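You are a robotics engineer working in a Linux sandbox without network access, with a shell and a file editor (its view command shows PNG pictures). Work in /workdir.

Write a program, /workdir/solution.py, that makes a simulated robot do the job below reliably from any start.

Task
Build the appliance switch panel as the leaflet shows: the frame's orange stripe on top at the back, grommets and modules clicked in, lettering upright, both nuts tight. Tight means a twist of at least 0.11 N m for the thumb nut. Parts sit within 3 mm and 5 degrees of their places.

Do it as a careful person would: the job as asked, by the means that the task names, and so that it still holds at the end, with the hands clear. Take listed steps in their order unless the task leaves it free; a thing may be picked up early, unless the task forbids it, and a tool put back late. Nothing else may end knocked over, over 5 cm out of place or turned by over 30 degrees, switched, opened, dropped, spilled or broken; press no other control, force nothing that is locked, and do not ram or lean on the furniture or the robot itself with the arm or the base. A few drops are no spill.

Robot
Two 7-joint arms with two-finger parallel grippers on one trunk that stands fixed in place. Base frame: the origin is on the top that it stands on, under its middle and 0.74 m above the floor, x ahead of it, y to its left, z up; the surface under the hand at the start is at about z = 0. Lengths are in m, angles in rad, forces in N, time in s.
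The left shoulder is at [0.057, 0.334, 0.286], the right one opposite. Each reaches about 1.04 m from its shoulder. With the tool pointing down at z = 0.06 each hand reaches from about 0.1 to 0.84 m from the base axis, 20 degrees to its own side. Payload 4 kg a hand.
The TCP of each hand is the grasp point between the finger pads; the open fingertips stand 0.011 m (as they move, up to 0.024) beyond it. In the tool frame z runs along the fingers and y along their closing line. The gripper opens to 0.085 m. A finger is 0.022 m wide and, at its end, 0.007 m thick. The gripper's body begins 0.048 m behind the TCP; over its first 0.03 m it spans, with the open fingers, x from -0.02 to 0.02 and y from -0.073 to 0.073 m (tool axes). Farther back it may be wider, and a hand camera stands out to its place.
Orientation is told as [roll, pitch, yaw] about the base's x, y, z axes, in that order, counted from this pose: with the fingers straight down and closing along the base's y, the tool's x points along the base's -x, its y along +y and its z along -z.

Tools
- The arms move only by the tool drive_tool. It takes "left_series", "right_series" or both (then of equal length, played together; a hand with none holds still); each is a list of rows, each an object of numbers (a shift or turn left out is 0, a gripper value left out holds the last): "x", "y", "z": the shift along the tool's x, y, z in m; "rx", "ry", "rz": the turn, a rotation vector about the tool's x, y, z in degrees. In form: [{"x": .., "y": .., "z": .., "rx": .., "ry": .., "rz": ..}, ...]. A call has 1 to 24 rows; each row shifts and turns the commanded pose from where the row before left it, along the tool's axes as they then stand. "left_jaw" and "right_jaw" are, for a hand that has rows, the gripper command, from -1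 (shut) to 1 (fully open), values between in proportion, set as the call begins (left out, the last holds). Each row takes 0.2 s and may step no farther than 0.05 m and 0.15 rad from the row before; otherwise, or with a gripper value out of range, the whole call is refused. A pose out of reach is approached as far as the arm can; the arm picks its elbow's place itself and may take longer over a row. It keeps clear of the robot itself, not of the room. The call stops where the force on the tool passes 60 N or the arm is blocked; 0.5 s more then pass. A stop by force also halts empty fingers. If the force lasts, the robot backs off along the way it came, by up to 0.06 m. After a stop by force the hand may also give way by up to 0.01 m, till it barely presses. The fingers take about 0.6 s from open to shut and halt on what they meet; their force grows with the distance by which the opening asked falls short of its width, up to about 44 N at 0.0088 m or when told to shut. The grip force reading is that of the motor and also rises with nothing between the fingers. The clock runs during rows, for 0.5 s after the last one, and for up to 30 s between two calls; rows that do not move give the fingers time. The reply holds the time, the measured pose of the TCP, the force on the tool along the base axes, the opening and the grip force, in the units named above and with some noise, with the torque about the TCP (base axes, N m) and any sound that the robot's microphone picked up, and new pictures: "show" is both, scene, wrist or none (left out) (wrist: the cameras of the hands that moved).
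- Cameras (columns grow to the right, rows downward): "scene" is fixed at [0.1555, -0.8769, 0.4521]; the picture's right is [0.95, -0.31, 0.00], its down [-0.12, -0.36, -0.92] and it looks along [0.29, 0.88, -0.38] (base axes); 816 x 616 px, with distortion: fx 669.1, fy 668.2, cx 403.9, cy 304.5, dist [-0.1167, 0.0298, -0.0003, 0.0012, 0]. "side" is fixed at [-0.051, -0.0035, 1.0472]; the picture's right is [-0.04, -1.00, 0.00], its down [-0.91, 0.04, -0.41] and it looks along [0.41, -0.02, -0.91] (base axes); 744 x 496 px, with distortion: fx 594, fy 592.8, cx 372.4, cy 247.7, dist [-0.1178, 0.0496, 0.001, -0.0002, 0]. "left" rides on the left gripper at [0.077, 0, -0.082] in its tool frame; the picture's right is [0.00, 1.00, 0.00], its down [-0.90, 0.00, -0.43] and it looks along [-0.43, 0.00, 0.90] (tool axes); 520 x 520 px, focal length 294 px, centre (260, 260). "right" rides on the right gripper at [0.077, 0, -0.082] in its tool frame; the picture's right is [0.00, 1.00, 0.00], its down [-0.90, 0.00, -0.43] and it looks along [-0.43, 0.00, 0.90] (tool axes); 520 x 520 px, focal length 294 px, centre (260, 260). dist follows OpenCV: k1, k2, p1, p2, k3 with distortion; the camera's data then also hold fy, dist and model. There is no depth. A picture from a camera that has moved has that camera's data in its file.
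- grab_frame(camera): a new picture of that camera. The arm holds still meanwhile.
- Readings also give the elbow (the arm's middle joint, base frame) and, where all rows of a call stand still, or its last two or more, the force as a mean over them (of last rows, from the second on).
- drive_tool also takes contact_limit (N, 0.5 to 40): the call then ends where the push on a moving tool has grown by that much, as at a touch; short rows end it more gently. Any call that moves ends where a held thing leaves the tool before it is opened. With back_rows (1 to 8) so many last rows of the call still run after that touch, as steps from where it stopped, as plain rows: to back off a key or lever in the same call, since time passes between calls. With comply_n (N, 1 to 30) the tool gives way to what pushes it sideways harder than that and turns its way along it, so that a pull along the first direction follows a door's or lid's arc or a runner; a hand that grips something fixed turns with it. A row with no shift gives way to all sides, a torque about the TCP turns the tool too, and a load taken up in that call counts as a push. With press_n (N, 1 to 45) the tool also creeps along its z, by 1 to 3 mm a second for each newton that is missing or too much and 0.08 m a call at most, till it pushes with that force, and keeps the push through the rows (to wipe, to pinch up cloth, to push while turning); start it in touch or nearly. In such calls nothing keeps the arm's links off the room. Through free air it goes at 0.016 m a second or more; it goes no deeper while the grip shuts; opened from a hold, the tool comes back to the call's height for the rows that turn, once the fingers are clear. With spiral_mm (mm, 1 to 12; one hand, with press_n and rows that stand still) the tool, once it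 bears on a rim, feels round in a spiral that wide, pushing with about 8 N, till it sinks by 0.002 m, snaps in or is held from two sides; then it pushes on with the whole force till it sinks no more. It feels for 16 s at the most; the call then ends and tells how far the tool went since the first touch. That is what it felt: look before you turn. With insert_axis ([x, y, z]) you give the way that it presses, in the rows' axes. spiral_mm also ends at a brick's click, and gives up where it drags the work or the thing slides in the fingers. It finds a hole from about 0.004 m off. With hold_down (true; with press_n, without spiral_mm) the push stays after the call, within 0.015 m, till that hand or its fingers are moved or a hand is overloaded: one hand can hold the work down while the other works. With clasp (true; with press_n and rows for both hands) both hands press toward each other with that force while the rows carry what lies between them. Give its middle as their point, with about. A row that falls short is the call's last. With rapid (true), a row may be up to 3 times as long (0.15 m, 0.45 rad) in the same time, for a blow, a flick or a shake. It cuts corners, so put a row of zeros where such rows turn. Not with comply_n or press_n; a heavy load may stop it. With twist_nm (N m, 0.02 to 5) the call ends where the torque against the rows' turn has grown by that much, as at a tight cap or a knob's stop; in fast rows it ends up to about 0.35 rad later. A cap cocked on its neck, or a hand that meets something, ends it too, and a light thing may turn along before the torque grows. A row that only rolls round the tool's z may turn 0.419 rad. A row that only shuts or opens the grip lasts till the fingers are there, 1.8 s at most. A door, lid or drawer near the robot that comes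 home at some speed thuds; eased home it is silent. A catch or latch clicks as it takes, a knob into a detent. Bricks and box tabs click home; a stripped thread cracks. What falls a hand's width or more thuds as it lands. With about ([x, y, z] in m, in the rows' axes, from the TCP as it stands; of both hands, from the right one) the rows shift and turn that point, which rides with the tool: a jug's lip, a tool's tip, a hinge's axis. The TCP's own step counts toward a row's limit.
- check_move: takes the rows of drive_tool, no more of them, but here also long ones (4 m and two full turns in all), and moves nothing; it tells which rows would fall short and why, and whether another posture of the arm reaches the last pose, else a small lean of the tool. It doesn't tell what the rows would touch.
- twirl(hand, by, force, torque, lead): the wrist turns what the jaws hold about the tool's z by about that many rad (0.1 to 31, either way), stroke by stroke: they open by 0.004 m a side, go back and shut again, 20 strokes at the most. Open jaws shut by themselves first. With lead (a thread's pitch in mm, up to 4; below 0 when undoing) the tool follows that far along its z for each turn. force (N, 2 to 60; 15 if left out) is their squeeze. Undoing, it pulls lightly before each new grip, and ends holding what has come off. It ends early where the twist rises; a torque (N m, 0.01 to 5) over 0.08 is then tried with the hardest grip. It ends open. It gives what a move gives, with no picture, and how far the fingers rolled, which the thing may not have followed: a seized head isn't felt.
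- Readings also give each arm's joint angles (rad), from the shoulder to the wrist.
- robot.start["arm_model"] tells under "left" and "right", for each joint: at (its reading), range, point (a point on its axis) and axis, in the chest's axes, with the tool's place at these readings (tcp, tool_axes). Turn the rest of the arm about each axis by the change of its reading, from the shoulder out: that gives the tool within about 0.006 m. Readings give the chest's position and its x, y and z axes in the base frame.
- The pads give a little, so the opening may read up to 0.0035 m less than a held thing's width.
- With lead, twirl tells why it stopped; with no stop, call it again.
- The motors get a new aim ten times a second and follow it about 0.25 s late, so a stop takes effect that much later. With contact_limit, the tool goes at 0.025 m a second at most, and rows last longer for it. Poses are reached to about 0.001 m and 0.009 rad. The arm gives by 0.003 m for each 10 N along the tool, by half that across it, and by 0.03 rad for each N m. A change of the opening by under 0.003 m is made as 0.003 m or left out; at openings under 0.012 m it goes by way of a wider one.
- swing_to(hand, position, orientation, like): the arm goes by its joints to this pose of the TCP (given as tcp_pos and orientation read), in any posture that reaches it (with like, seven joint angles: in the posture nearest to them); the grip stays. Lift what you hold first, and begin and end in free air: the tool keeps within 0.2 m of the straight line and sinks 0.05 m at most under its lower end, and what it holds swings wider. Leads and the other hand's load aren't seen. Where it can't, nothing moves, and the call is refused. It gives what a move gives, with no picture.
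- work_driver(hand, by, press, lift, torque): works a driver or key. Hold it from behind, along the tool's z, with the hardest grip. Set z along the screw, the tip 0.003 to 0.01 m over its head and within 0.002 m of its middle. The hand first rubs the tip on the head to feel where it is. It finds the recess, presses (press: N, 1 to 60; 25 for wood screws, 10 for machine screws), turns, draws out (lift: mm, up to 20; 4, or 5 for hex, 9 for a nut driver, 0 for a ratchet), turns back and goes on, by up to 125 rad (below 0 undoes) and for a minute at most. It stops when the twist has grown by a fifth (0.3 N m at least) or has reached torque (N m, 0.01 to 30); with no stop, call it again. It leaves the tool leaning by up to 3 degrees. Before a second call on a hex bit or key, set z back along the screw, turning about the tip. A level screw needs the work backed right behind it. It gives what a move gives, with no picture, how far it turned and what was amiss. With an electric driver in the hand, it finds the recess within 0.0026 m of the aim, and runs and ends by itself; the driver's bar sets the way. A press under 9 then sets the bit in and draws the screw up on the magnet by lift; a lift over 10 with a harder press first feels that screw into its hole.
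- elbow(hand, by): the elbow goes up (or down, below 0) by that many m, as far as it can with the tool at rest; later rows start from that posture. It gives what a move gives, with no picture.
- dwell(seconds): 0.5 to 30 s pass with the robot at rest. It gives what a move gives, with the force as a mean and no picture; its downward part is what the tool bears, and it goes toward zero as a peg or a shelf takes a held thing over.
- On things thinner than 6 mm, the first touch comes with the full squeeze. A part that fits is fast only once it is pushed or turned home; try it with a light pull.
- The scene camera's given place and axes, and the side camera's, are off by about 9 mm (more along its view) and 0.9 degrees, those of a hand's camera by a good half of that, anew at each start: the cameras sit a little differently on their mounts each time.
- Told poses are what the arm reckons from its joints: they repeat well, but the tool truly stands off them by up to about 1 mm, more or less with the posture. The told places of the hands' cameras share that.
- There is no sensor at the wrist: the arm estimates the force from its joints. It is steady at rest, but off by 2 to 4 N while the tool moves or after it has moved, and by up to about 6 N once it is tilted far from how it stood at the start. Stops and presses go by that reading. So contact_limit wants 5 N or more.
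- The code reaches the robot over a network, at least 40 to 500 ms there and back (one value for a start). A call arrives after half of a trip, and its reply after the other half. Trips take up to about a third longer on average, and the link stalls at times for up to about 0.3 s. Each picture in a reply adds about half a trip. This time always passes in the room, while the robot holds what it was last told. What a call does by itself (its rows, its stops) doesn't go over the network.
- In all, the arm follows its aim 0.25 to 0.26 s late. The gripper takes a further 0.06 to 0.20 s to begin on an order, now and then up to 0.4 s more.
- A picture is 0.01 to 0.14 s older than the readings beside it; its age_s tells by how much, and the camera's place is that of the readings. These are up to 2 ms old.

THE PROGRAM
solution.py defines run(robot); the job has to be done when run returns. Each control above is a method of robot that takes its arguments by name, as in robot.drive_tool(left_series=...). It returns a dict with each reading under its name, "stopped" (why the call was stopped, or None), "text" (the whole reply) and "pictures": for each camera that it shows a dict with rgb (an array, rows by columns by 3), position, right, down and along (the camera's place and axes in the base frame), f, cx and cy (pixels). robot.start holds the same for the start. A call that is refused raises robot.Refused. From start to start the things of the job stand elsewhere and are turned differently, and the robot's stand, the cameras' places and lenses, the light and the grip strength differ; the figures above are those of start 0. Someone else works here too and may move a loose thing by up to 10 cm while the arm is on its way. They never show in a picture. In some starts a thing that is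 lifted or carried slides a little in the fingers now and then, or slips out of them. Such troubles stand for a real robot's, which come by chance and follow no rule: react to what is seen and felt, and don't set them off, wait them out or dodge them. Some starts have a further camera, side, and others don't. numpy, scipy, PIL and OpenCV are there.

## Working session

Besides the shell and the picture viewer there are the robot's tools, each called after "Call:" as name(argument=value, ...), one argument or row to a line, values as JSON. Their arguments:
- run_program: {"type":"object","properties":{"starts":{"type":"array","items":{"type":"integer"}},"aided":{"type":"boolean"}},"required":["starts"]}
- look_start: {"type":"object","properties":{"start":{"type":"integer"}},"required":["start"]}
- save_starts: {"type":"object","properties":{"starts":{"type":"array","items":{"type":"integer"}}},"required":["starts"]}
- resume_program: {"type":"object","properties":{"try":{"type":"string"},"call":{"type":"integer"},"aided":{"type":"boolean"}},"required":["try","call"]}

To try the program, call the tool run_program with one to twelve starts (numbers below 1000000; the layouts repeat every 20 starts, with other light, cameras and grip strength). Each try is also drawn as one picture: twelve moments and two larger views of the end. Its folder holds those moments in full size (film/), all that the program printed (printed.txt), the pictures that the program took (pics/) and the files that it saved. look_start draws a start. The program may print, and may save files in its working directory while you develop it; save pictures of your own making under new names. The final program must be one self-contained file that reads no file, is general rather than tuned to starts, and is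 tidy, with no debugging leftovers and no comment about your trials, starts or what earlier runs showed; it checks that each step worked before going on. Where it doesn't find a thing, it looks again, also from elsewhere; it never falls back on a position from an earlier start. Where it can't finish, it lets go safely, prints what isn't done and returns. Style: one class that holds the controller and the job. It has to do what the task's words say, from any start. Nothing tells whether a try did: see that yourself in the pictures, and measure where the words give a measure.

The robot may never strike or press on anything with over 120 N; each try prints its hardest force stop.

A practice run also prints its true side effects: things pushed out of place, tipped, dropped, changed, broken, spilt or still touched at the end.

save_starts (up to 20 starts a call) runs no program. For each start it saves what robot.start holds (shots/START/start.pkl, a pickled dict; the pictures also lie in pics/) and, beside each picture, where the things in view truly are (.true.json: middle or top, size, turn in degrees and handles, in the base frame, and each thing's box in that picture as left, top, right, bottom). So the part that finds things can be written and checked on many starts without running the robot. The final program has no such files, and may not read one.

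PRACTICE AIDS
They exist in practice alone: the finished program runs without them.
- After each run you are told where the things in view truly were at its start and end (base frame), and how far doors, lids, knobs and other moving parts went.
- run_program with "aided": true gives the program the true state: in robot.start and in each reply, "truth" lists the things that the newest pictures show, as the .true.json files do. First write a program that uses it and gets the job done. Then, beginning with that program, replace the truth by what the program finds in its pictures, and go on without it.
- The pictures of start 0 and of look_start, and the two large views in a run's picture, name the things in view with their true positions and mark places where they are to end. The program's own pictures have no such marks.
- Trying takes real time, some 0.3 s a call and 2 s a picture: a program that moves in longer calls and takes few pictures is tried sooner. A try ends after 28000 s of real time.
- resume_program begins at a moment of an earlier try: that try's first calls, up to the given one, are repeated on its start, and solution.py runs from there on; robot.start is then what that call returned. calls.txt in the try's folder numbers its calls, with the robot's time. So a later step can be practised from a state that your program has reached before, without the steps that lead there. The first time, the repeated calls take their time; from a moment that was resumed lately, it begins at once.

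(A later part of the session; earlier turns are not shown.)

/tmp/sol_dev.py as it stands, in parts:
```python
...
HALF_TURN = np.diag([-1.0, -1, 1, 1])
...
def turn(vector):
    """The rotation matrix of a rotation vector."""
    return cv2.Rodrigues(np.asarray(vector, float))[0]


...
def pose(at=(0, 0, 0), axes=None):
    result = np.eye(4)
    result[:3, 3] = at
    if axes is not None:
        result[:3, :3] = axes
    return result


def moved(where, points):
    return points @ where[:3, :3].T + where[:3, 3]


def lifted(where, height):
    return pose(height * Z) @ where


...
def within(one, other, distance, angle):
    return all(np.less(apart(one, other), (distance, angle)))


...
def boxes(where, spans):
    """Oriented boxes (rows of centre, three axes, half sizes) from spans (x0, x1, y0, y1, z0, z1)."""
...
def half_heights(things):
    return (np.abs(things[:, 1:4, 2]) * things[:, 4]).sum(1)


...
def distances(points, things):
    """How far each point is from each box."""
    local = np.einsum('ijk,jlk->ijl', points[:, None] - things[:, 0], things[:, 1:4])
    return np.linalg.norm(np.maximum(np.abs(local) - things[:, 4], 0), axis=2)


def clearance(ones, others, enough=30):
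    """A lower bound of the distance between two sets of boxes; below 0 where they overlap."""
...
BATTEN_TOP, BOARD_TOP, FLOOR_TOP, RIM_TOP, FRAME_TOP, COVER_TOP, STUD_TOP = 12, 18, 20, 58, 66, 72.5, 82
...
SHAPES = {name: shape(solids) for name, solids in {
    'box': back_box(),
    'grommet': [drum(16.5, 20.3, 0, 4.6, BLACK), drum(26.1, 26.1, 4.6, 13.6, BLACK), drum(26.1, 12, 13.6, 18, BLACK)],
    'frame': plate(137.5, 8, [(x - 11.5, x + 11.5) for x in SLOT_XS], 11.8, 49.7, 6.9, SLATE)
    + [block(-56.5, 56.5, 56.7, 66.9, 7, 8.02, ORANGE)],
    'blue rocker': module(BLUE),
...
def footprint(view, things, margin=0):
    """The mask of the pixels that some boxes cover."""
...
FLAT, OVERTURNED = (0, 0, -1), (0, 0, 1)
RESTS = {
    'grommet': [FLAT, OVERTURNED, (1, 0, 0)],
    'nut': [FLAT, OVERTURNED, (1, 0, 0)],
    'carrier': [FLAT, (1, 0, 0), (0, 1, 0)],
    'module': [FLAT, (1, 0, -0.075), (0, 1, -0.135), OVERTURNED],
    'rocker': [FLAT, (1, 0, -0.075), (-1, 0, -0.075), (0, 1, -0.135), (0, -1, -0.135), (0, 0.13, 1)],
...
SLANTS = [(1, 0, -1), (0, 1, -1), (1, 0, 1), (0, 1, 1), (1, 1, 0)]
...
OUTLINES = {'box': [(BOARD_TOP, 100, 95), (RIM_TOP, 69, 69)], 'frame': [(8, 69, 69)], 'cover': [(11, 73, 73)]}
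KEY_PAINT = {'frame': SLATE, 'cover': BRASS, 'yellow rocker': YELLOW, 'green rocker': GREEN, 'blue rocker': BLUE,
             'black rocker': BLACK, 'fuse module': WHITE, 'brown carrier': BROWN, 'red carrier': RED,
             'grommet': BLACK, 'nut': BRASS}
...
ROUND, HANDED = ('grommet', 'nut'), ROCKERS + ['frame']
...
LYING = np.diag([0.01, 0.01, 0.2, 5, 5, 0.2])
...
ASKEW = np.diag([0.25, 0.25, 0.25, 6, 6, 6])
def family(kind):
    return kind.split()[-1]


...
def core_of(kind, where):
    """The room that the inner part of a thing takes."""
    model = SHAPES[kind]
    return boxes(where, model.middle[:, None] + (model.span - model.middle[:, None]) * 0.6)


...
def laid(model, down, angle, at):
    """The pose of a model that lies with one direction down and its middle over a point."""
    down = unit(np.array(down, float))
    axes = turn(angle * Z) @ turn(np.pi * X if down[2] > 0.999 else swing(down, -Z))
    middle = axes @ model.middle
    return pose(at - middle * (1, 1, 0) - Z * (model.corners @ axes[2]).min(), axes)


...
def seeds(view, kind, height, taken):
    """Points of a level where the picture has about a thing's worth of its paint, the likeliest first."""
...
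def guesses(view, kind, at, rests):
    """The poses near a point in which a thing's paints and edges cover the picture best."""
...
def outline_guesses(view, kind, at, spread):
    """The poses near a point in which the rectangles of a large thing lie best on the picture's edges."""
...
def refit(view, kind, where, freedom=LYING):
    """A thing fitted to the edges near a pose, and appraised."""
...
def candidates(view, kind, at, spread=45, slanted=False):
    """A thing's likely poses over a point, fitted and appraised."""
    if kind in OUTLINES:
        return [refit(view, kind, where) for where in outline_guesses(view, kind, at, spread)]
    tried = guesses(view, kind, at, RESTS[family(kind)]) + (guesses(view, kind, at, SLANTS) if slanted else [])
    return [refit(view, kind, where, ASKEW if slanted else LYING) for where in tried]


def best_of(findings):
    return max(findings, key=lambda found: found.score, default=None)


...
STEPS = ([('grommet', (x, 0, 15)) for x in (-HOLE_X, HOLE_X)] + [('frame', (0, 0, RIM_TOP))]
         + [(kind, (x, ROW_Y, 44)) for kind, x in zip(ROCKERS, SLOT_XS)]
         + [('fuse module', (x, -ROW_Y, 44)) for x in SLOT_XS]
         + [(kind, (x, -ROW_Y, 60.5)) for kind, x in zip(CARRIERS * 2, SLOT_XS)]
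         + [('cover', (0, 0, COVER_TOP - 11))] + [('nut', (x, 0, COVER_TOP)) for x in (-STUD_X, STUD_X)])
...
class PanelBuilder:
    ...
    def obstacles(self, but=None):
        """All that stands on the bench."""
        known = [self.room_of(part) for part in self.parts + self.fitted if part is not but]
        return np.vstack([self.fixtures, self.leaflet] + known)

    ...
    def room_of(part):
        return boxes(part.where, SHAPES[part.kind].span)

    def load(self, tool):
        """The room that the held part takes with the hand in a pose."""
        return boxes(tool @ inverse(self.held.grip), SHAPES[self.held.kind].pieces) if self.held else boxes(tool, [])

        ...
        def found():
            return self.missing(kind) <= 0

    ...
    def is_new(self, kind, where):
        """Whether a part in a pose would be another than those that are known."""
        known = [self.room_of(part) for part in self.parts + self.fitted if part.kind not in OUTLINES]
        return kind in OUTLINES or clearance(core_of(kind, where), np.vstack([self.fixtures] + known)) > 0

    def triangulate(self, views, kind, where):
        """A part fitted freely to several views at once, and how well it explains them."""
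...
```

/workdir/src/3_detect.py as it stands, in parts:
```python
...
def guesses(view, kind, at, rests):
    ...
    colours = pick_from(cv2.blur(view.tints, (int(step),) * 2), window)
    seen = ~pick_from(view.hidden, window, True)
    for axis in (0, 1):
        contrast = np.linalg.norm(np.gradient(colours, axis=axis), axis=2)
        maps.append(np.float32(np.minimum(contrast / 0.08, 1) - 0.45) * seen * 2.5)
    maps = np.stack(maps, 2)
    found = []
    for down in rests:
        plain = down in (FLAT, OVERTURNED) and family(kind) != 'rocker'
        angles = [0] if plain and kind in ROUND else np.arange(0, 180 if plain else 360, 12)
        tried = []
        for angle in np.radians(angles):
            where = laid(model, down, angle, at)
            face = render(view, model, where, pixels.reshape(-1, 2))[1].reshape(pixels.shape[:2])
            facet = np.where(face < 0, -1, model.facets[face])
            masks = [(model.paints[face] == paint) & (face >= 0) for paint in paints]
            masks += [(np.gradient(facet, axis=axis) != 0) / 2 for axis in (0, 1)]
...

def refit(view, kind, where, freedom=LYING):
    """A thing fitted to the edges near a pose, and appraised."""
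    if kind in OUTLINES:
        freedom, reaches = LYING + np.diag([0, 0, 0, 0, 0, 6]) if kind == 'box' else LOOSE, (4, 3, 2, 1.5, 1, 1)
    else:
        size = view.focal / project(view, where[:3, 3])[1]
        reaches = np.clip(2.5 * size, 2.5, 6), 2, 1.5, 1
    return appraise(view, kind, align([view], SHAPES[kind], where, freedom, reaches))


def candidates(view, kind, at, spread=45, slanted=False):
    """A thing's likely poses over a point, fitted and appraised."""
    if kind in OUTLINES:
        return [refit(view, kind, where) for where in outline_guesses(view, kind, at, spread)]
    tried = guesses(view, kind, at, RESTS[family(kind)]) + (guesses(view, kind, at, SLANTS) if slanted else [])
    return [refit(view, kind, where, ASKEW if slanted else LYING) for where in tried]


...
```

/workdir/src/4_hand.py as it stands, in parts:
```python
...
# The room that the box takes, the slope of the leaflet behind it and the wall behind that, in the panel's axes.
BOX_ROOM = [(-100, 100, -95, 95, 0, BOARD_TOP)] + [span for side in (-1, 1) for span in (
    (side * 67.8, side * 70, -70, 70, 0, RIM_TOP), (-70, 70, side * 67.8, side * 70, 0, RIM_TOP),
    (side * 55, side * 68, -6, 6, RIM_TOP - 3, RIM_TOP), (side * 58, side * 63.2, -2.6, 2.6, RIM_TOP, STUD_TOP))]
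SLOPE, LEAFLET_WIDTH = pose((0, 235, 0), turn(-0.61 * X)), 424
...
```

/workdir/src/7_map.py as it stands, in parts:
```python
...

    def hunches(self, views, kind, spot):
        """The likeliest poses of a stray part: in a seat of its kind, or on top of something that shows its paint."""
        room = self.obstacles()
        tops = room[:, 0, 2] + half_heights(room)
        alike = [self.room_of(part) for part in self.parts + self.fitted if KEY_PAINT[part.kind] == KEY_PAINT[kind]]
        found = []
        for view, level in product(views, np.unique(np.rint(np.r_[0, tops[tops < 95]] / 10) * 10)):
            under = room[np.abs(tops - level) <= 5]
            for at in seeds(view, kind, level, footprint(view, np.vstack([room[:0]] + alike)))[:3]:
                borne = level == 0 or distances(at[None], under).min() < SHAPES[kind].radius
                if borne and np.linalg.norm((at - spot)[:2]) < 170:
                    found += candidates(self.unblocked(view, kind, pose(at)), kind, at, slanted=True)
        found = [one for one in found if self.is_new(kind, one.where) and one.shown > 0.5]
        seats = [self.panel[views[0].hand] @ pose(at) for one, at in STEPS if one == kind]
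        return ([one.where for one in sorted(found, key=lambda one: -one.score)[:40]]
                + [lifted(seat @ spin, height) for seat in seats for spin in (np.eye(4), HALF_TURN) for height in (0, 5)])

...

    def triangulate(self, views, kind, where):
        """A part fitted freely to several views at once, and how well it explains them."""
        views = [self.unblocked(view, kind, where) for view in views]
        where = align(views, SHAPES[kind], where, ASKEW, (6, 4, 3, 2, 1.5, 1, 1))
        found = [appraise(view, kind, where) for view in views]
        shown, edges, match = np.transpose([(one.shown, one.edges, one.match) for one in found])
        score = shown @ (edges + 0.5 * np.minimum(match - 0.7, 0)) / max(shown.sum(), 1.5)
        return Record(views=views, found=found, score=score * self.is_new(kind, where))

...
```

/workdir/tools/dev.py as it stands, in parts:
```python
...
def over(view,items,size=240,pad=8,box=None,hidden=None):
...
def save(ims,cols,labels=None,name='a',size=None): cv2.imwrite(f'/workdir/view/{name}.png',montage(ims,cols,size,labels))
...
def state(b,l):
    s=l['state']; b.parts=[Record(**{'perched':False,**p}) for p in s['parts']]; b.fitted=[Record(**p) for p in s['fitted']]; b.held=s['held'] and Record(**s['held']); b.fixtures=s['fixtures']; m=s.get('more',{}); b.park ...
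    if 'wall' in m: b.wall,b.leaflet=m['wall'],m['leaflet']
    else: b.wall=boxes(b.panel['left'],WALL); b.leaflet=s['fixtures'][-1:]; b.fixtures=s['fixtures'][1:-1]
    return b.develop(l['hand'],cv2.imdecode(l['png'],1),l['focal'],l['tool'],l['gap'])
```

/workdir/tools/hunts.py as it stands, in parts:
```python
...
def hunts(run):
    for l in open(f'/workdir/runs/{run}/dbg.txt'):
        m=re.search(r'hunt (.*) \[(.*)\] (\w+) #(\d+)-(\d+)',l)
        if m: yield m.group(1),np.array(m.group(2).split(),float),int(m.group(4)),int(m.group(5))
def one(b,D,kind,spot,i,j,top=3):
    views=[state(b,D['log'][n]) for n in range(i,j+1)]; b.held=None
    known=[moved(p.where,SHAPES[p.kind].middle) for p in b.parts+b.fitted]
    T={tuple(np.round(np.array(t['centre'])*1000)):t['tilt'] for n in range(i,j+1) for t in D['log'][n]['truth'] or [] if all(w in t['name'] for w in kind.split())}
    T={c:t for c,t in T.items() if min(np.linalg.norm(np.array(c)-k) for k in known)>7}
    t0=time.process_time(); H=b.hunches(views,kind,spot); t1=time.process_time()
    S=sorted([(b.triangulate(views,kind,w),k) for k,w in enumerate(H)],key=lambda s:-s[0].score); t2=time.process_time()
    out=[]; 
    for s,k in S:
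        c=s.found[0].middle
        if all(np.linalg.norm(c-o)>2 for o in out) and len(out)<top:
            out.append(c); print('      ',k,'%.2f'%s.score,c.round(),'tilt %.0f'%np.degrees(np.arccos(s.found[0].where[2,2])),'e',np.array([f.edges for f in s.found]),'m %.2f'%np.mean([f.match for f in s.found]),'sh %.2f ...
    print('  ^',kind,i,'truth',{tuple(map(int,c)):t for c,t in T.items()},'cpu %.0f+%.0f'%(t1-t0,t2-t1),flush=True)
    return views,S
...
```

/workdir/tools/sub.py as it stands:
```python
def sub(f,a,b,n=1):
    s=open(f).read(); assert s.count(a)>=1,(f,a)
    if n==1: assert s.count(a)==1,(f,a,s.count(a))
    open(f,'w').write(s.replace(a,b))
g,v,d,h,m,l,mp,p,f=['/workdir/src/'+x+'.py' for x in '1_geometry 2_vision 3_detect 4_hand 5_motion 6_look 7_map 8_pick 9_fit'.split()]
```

View /workdir/view/a.png

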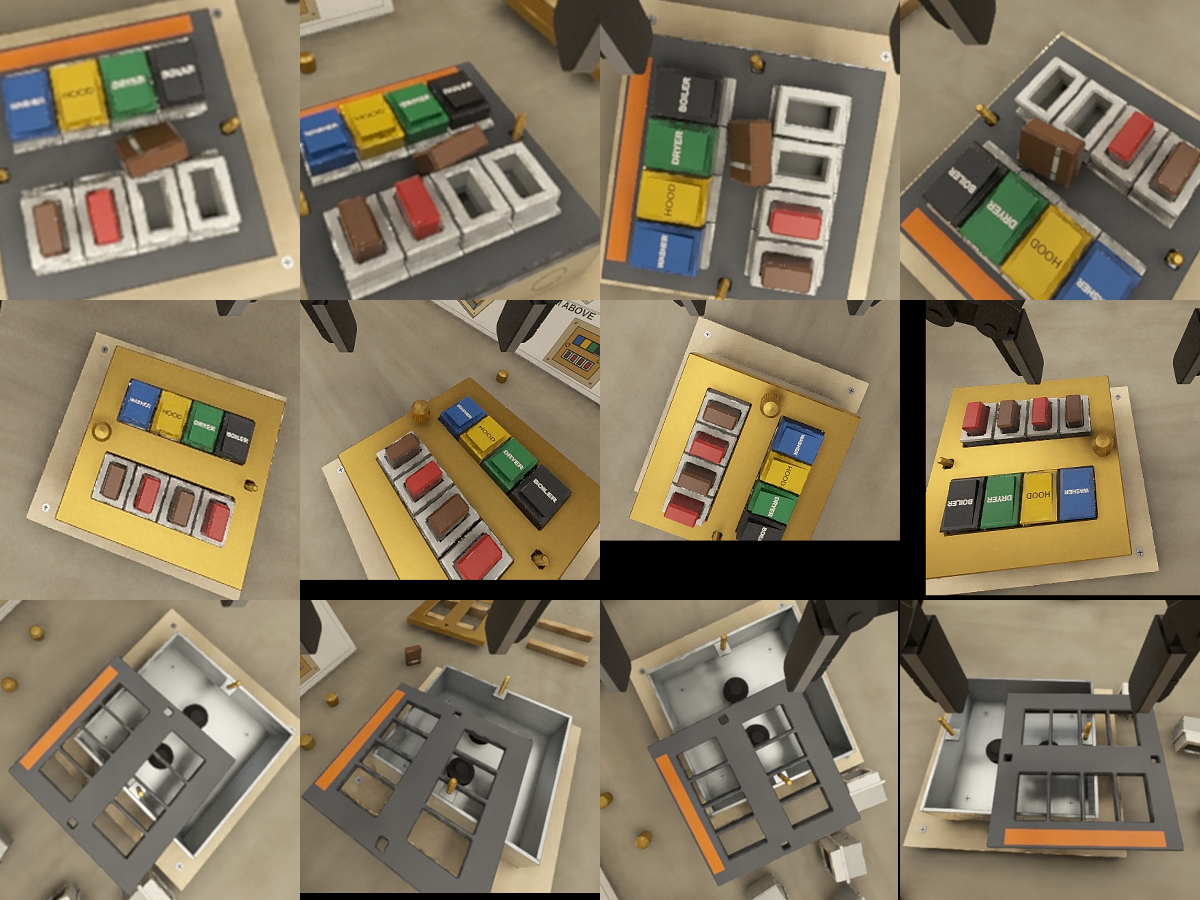

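```bash
cd /workdir; export OMP_NUM_THREADS=1; cat > /tmp/a.py <<'E'
exec(open('/workdir/tools/hunts.py').read().split("if __name__")[0])
ims=[]
def test(run,i,kind,wheres):
    b,D=load(run); views=[state(b,D['log'][n]) for n in range(i,i+5)]
    b.is_new=lambda *a:True
    S=[b.triangulate(views,kind,w) for w in wheres]; s=best_of(S)
    print(kind,np.array([x.score for x in S]),s.found[0].middle,'e',np.array([f.edges for f in s.found]),'m',np.array([f.match for f in s.found]),'sh',np.array([f.shown for f in s.found]))
    for v in s.views: ims.append(over(v,[(kind,s.found[0].where)],240,pad=12))
    return b,views
b,views=test('021_start6',7,'brown carrier',[laid(SHAPES['brown carrier'],(0,1,0),np.radians(a+k),np.array([361,-56,66.])) for a in (10,100,190,280) for k in (0,)])
for v in views:
    print([ (lv,np.round(seeds(v,'brown carrier',lv,footprint(v,np.vstack([b.room_of(p) for p in b.fitted if p.kind=='brown carrier'])))[:3,:2]).tolist()) for lv in (70,)])
test('023_start6',0,'nut',[pose((365,21,77.))])
test('024_start6',0,'frame',[pose((389,16,58.),turn(Z*np.radians(-88)))])
save(ims,5,size=(240,240))
E
python3 /tmp/a.py | cut -c1-300
```

```text
brown carrier [0.49 0.25 0.45 0.2 ] [361.33 -55.44  77.64] e [0.5  0.57 0.42 0.54 0.43] m [0.66 0.86 0.74 0.7  0.79] sh [1.   0.94 1.   1.   0.9 ]
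[(70, [[360.0, -57.0], [440.0, -260.0], [345.0, -222.0]])]
[(70, [[356.0, -56.0], [301.0, -182.0]])]
[(70, [[359.0, -55.0], [394.0, -112.0]])]
[(70, [[363.0, -56.0], [358.0, -186.0]])]
[(70, [[363.0, -59.0], [60.0, 200.0], [48.0, 59.0]])]
nut [0.77] [365.45  20.24  85.44] e [0.86 0.62 0.84 0.74 0.81] m [0.74 0.66 0.88 0.85 0.77] sh [1. 1. 1. 1. 1.]
frame [0.57] [388.63  16.09  60.62] e [0.66 0.49 0.57 0.56 0.57] m [0.93 0.89 0.87 0.93 0.91] sh [1.   0.92 0.98 0.97 1.  ]
```

View /workdir/view/a.png

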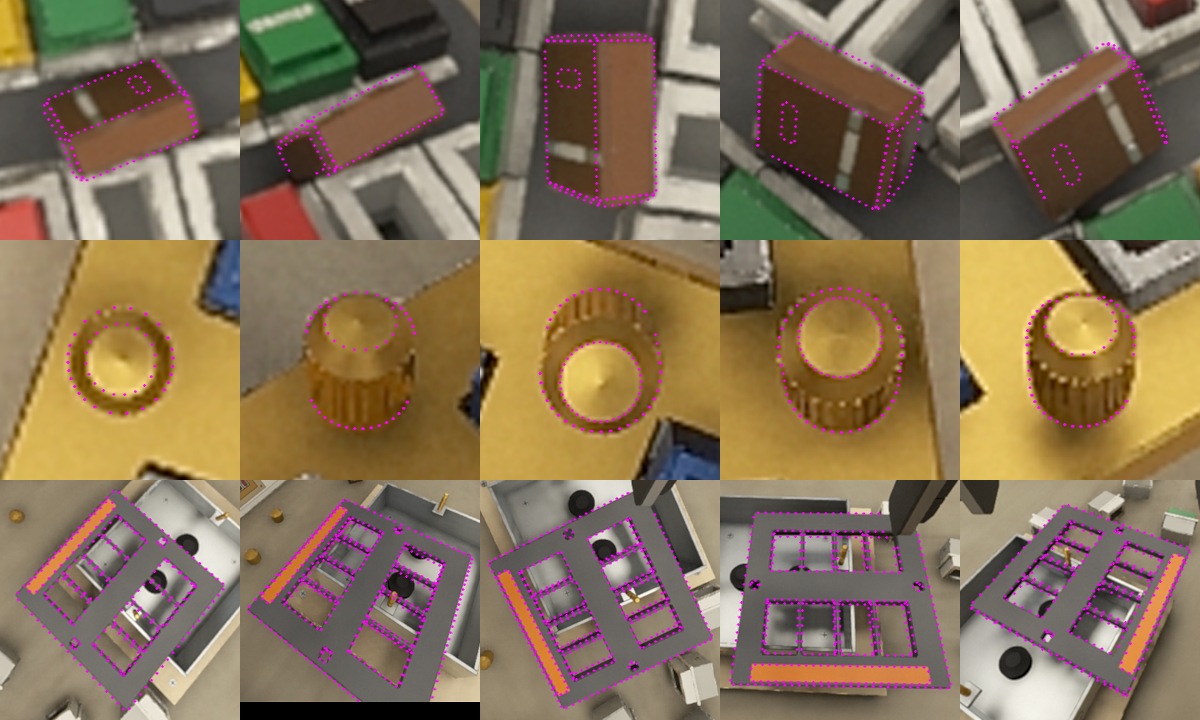

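```bash
cd /workdir; export OMP_NUM_THREADS=1; python3 - <<'E'
exec(open('/workdir/tools/sub.py').read())
s=open(mp).read(); i=s.index('    def hunches('); j=s.index('    def triangulate(')
s=s[:i]+'''    def perches(self, view, kind):
        """Points on top of other things at which a view may show a part."""
        room, size = self.obstacles(), SHAPES[kind].radius
        tops = room[:, 0, 2] + half_heights(room)
        alike = [part for part in self.parts + self.fitted if KEY_PAINT[part.kind] == KEY_PAINT[kind]]
        taken = footprint(view, np.vstack([self.leaflet] + [self.room_of(part) for part in alike]))
        for level in np.unique(np.rint(np.r_[0, tops[tops < 95]] / 6) * 6):
            for at in seeds(view, kind, level, taken)[:3]:
                if level == 0 or distances(at[None], room[np.abs(tops - level) <= 3]).min() < size:
                    yield at
        # A nut does not stand out from the cover by its colour.
        for cover in [part for part in alike if part.kind == 'cover' and view.camera[2, 2] < -0.93]:
            for x, y in product(np.linspace(-62, 62, 7), repeat=2):
                yield moved(cover.where, np.array([x, y, SHAPES['cover'].span[2, 1]]))

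    def hunches(self, views, kind, spot):
        """The poses that a stray part may have: in a seat of its kind, or near a spot on top of something."""
        seats = [self.panel[views[0].hand] @ pose(at) for one, at in STEPS if one == kind]
        found = [lifted(seat @ spin, height) for seat, spin, height in product(seats, (np.eye(4), HALF_TURN), (0, 5))]
        for view in views:
            for at in self.perches(view, kind):
                if np.linalg.norm((at - spot)[:2]) < 170:
                    for rests in ([FLAT],) if kind in OUTLINES else (RESTS[family(kind)], SLANTS):
                        found += [where for where in guesses(view, kind, at, rests)[:5] if self.is_free(kind, where)
                                  and not any(within(where, other, 4, 0.2) for other in found)]
        return found

    def is_free(self, kind, where):
        """Whether no known thing is where a part would be in a pose."""
        known = [boxes(part.where, SHAPES[part.kind].pieces) for part in self.parts + self.fitted]
        walls = boxes(self.panel['left'], BOX_WALLS)
        return kind in OUTLINES or clearance(core_of(kind, where), np.vstack([walls] + known)) > 0

'''+s[j:]
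open(mp,'w').write(s)
sub(mp,"self.is_new(","self.is_free(")
sub(h,'''BOX_ROOM = [(-100, 100, -95, 95, 0, BOARD_TOP)] + [span for side in (-1, 1) for span in (
    (side * 67.8, side * 70, -70, 70, 0, RIM_TOP), (-70, 70, side * 67.8, side * 70, 0, RIM_TOP),
    (side * 55, side * 68''','''BOX_WALLS = [(-100, 100, -95, 95, 0, BOARD_TOP)] + [span for side in (-1, 1) for span in (
    (side * 67.8, side * 70, -70, 70, 0, RIM_TOP), (-70, 70, side * 67.8, side * 70, 0, RIM_TOP))]
BOX_ROOM = BOX_WALLS + [span for side in (-1, 1) for span in (
    (side * 55, side * 68''')
sub(d,'''def candidates(view, kind, at, spread=45, slanted=False):
    """A thing's likely poses over a point, fitted and appraised."""
    if kind in OUTLINES:
        return [refit(view, kind, where) for where in outline_guesses(view, kind, at, spread)]
    tried = guesses(view, kind, at, RESTS[family(kind)]) + (guesses(view, kind, at, SLANTS) if slanted else [])
    return [refit(view, kind, where, ASKEW if slanted else LYING) for where in tried]
''','''def candidates(view, kind, at, spread=45):
    """A thing's likely poses over a point, fitted and appraised."""
    tried = outline_guesses(view, kind, at, spread) if kind in OUTLINES else guesses(view, kind, at, RESTS[family(kind)])
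    return [refit(view, kind, where) for where in tried]
''')
sub(d,"def refit(view, kind, where, freedom=LYING):","def refit(view, kind, where):")
sub(d,"        reaches = np.clip(2.5 * size, 2.5, 6), 2, 1.5, 1\n","        freedom, reaches = LYING, (np.clip(2.5 * size, 2.5, 6), 2, 1.5, 1)\n")
sub(d,"plain = down in (FLAT, OVERTURNED) and family(kind) != 'rocker'","plain = down in (FLAT, OVERTURNED) and kind not in HANDED")
sub('/workdir/tools/hunts.py',"'cpu %.0f+%.0f'","len(H),'cpu %.0f+%.0f'")
E
python3 tools/hunts.py 021_start6:7:26 023_start6:0:20 024_start6:0:19 020_start6:0:27:37:56
```

```text
       153 0.50 [364. -59.  75.] tilt 36 e [0.55 0.47 0.47 0.44 0.65] m 0.75 sh 0.89
       17 0.49 [362. -56.  77.] tilt 92 e [0.52 0.42 0.51 0.54 0.49] m 0.78 sh 0.96
       86 0.39 [357. -55.  78.] tilt 95 e [0.41 0.39 0.45 0.4  0.36] m 0.72 sh 0.94
  ^ brown carrier 7 truth {(361, -56, 78): 90} 172 cpu 15+19
       107 0.51 [362. -56.  77.] tilt 90 e [0.49 0.49 0.53 0.49 0.55] m 0.77 sh 0.97
       139 0.50 [364. -59.  75.] tilt 37 e [0.56 0.48 0.45 0.46 0.6 ] m 0.74 sh 0.87
       54 0.31 [362. -55.  80.] tilt 144 e [0.41 0.41 0.37 0.2  0.24] m 0.67 sh 0.96
  ^ brown carrier 26 truth {(361, -56, 78): 90} 160 cpu 14+20
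       720 0.77 [365.  20.  85.] tilt 0 e [0.87 0.63 0.84 0.74 0.83] m 0.78 sh 1.00
       329 0.47 [368.  24.  77.] tilt 90 e [0.59 0.4  0.41 0.54 0.46] m 0.82 sh 1.00
       338 0.46 [367.  22.  84.] tilt 29 e [0.43 0.56 0.41 0.47 0.43] m 0.84 sh 1.00
  ^ nut 0 truth {(365, 21, 86): 0} 789 cpu 59+80
       0 0.67 [365.  21.  83.] tilt 0 e [0.54 0.28 0.85 0.92 0.75] m 0.77 sh 1.00
       231 0.44 [365.  23.  80.] tilt 104 e [0.49 0.35 0.57 0.37 0.43] m 0.75 sh 1.00
       290 0.38 [366.  19.  86.] tilt 4 e [0.42 0.18 0.67 0.32 0.3 ] m 0.78 sh 1.00
  ^ nut 20 truth {(365, 21, 86): 0} 607 cpu 45+61
       16 0.57 [389.  16.  61.] tilt 0 e [0.64 0.46 0.6  0.57 0.58] m 0.91 sh 0.97
       38 0.27 [388.  19.  62.] tilt 1 e [0.28 0.26 0.28 0.26 0.27] m 0.85 sh 0.97
       2 0.26 [365. -40.  55.] tilt 1 e [0.26 0.31 0.27 0.23 0.24] m 0.74 sh 0.96
  ^ frame 0 truth {(389, 16, 62): 0} 113 cpu 3+36
       44 0.57 [389.  16.  61.] tilt 0 e [0.66 0.59 0.51 0.57 0.53] m 0.90 sh 0.99
       67 0.28 [387.  18.  62.] tilt 1 e [0.29 0.27 0.28 0.28 0.27] m 0.85 sh 0.98
       2 0.24 [366. -39.  58.] tilt 3 e [0.34 0.22 0.16 0.23 0.23] m 0.73 sh 0.97
  ^ frame 19 truth {(389, 16, 62): 0} 131 cpu 3+43
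       36 0.22 [331. -21.  91.] tilt 78 e [0.27 0.21 0.24 0.13 0.27] m 0.75 sh 1.00
       43 0.21 [335. -20.  97.] tilt 41 e [0.29 0.21 0.2  0.22 0.21] m 0.73 sh 1.00
       35 0.19 [334. -30.  97.] tilt 86 e [0.21 0.23 0.23 0.16 0.35] m 0.67 sh 1.00
  ^ fuse module 0 truth {(64, -22, 12): 86} 73 cpu 13+9
       29 0.63 [335. -69.  77.] tilt 89 e [0.63 0.67 0.63 0.62 0.61] m 0.97 sh 1.00
       35 0.45 [334. -68.  81.] tilt 92 e [0.64 0.28 0.53 0.49 0.32] m 0.96 sh 1.00
       36 0.28 [333. -68.  84.] tilt 79 e [0.28 0.23 0.33 0.29 0.28] m 0.93 sh 1.00
  ^ fuse module 27 truth {(334, -69, 78): 90} 150 cpu 15+16
       25 0.43 [335. -61.  75.] tilt 86 e [0.42 0.37 0.47 0.46 0.42] m 0.92 sh 0.98
       49 0.40 [333. -54.  77.] tilt 80 e [0.53 0.33 0.47 0.33 0.34] m 0.95 sh 0.98
       71 0.40 [335. -60.  84.] tilt 136 e [0.45 0.36 0.55 0.4  0.25] m 0.89 sh 1.00
  ^ fuse module 37 truth {(334, -60, 75): 54} 117 cpu 14+12
       30 0.43 [335. -61.  78.] tilt 45 e [0.37 0.45 0.42 0.55 0.36] m 0.95 sh 0.99
       111 0.39 [335. -59.  77.] tilt 82 e [0.33 0.28 0.58 0.29 0.46] m 0.93 sh 0.98
       88 0.38 [335. -56.  77.] tilt 75 e [0.4  0.28 0.47 0.39 0.37] m 0.95 sh 0.99
  ^ fuse module 56 truth {(334, -60, 75): 54} 146 cpu 13+16
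```

```bash
cd /workdir; ls; wc -l src/*; ls runs | tail -30; cat tools/mk.sh
```

```text
__pycache__
pics
runs
shots
solution.py
src
start0
tools
view
   265 src/1_geometry.py
   149 src/2_vision.py
   264 src/3_detect.py
   246 src/4_hand.py
   241 src/5_motion.py
   106 src/6_look.py
   226 src/7_map.py
   250 src/8_pick.py
   207 src/9_fit.py
  1954 total
014_start11
014_start14
014_start2
014_start3
014_start4
014_start9
015_start6
015_start9
016_start2
016_start4
016_start5
016_start6
016_start8
016_start9
017_start3
017_start6
018_start10
018_start12
018_start2
018_start4
018_start5
018_start6
018_start8
018_start9
019_start6
020_start6
021_start6
022_start6
023_start6
024_start6
#!/bin/bash
# usage: mk.sh [extra files]  -> builds /workdir/solution.py
cat /workdir/src/[0-9]*.py "$@" > /workdir/solution.py; python3 -m py_compile /workdir/solution.py
```

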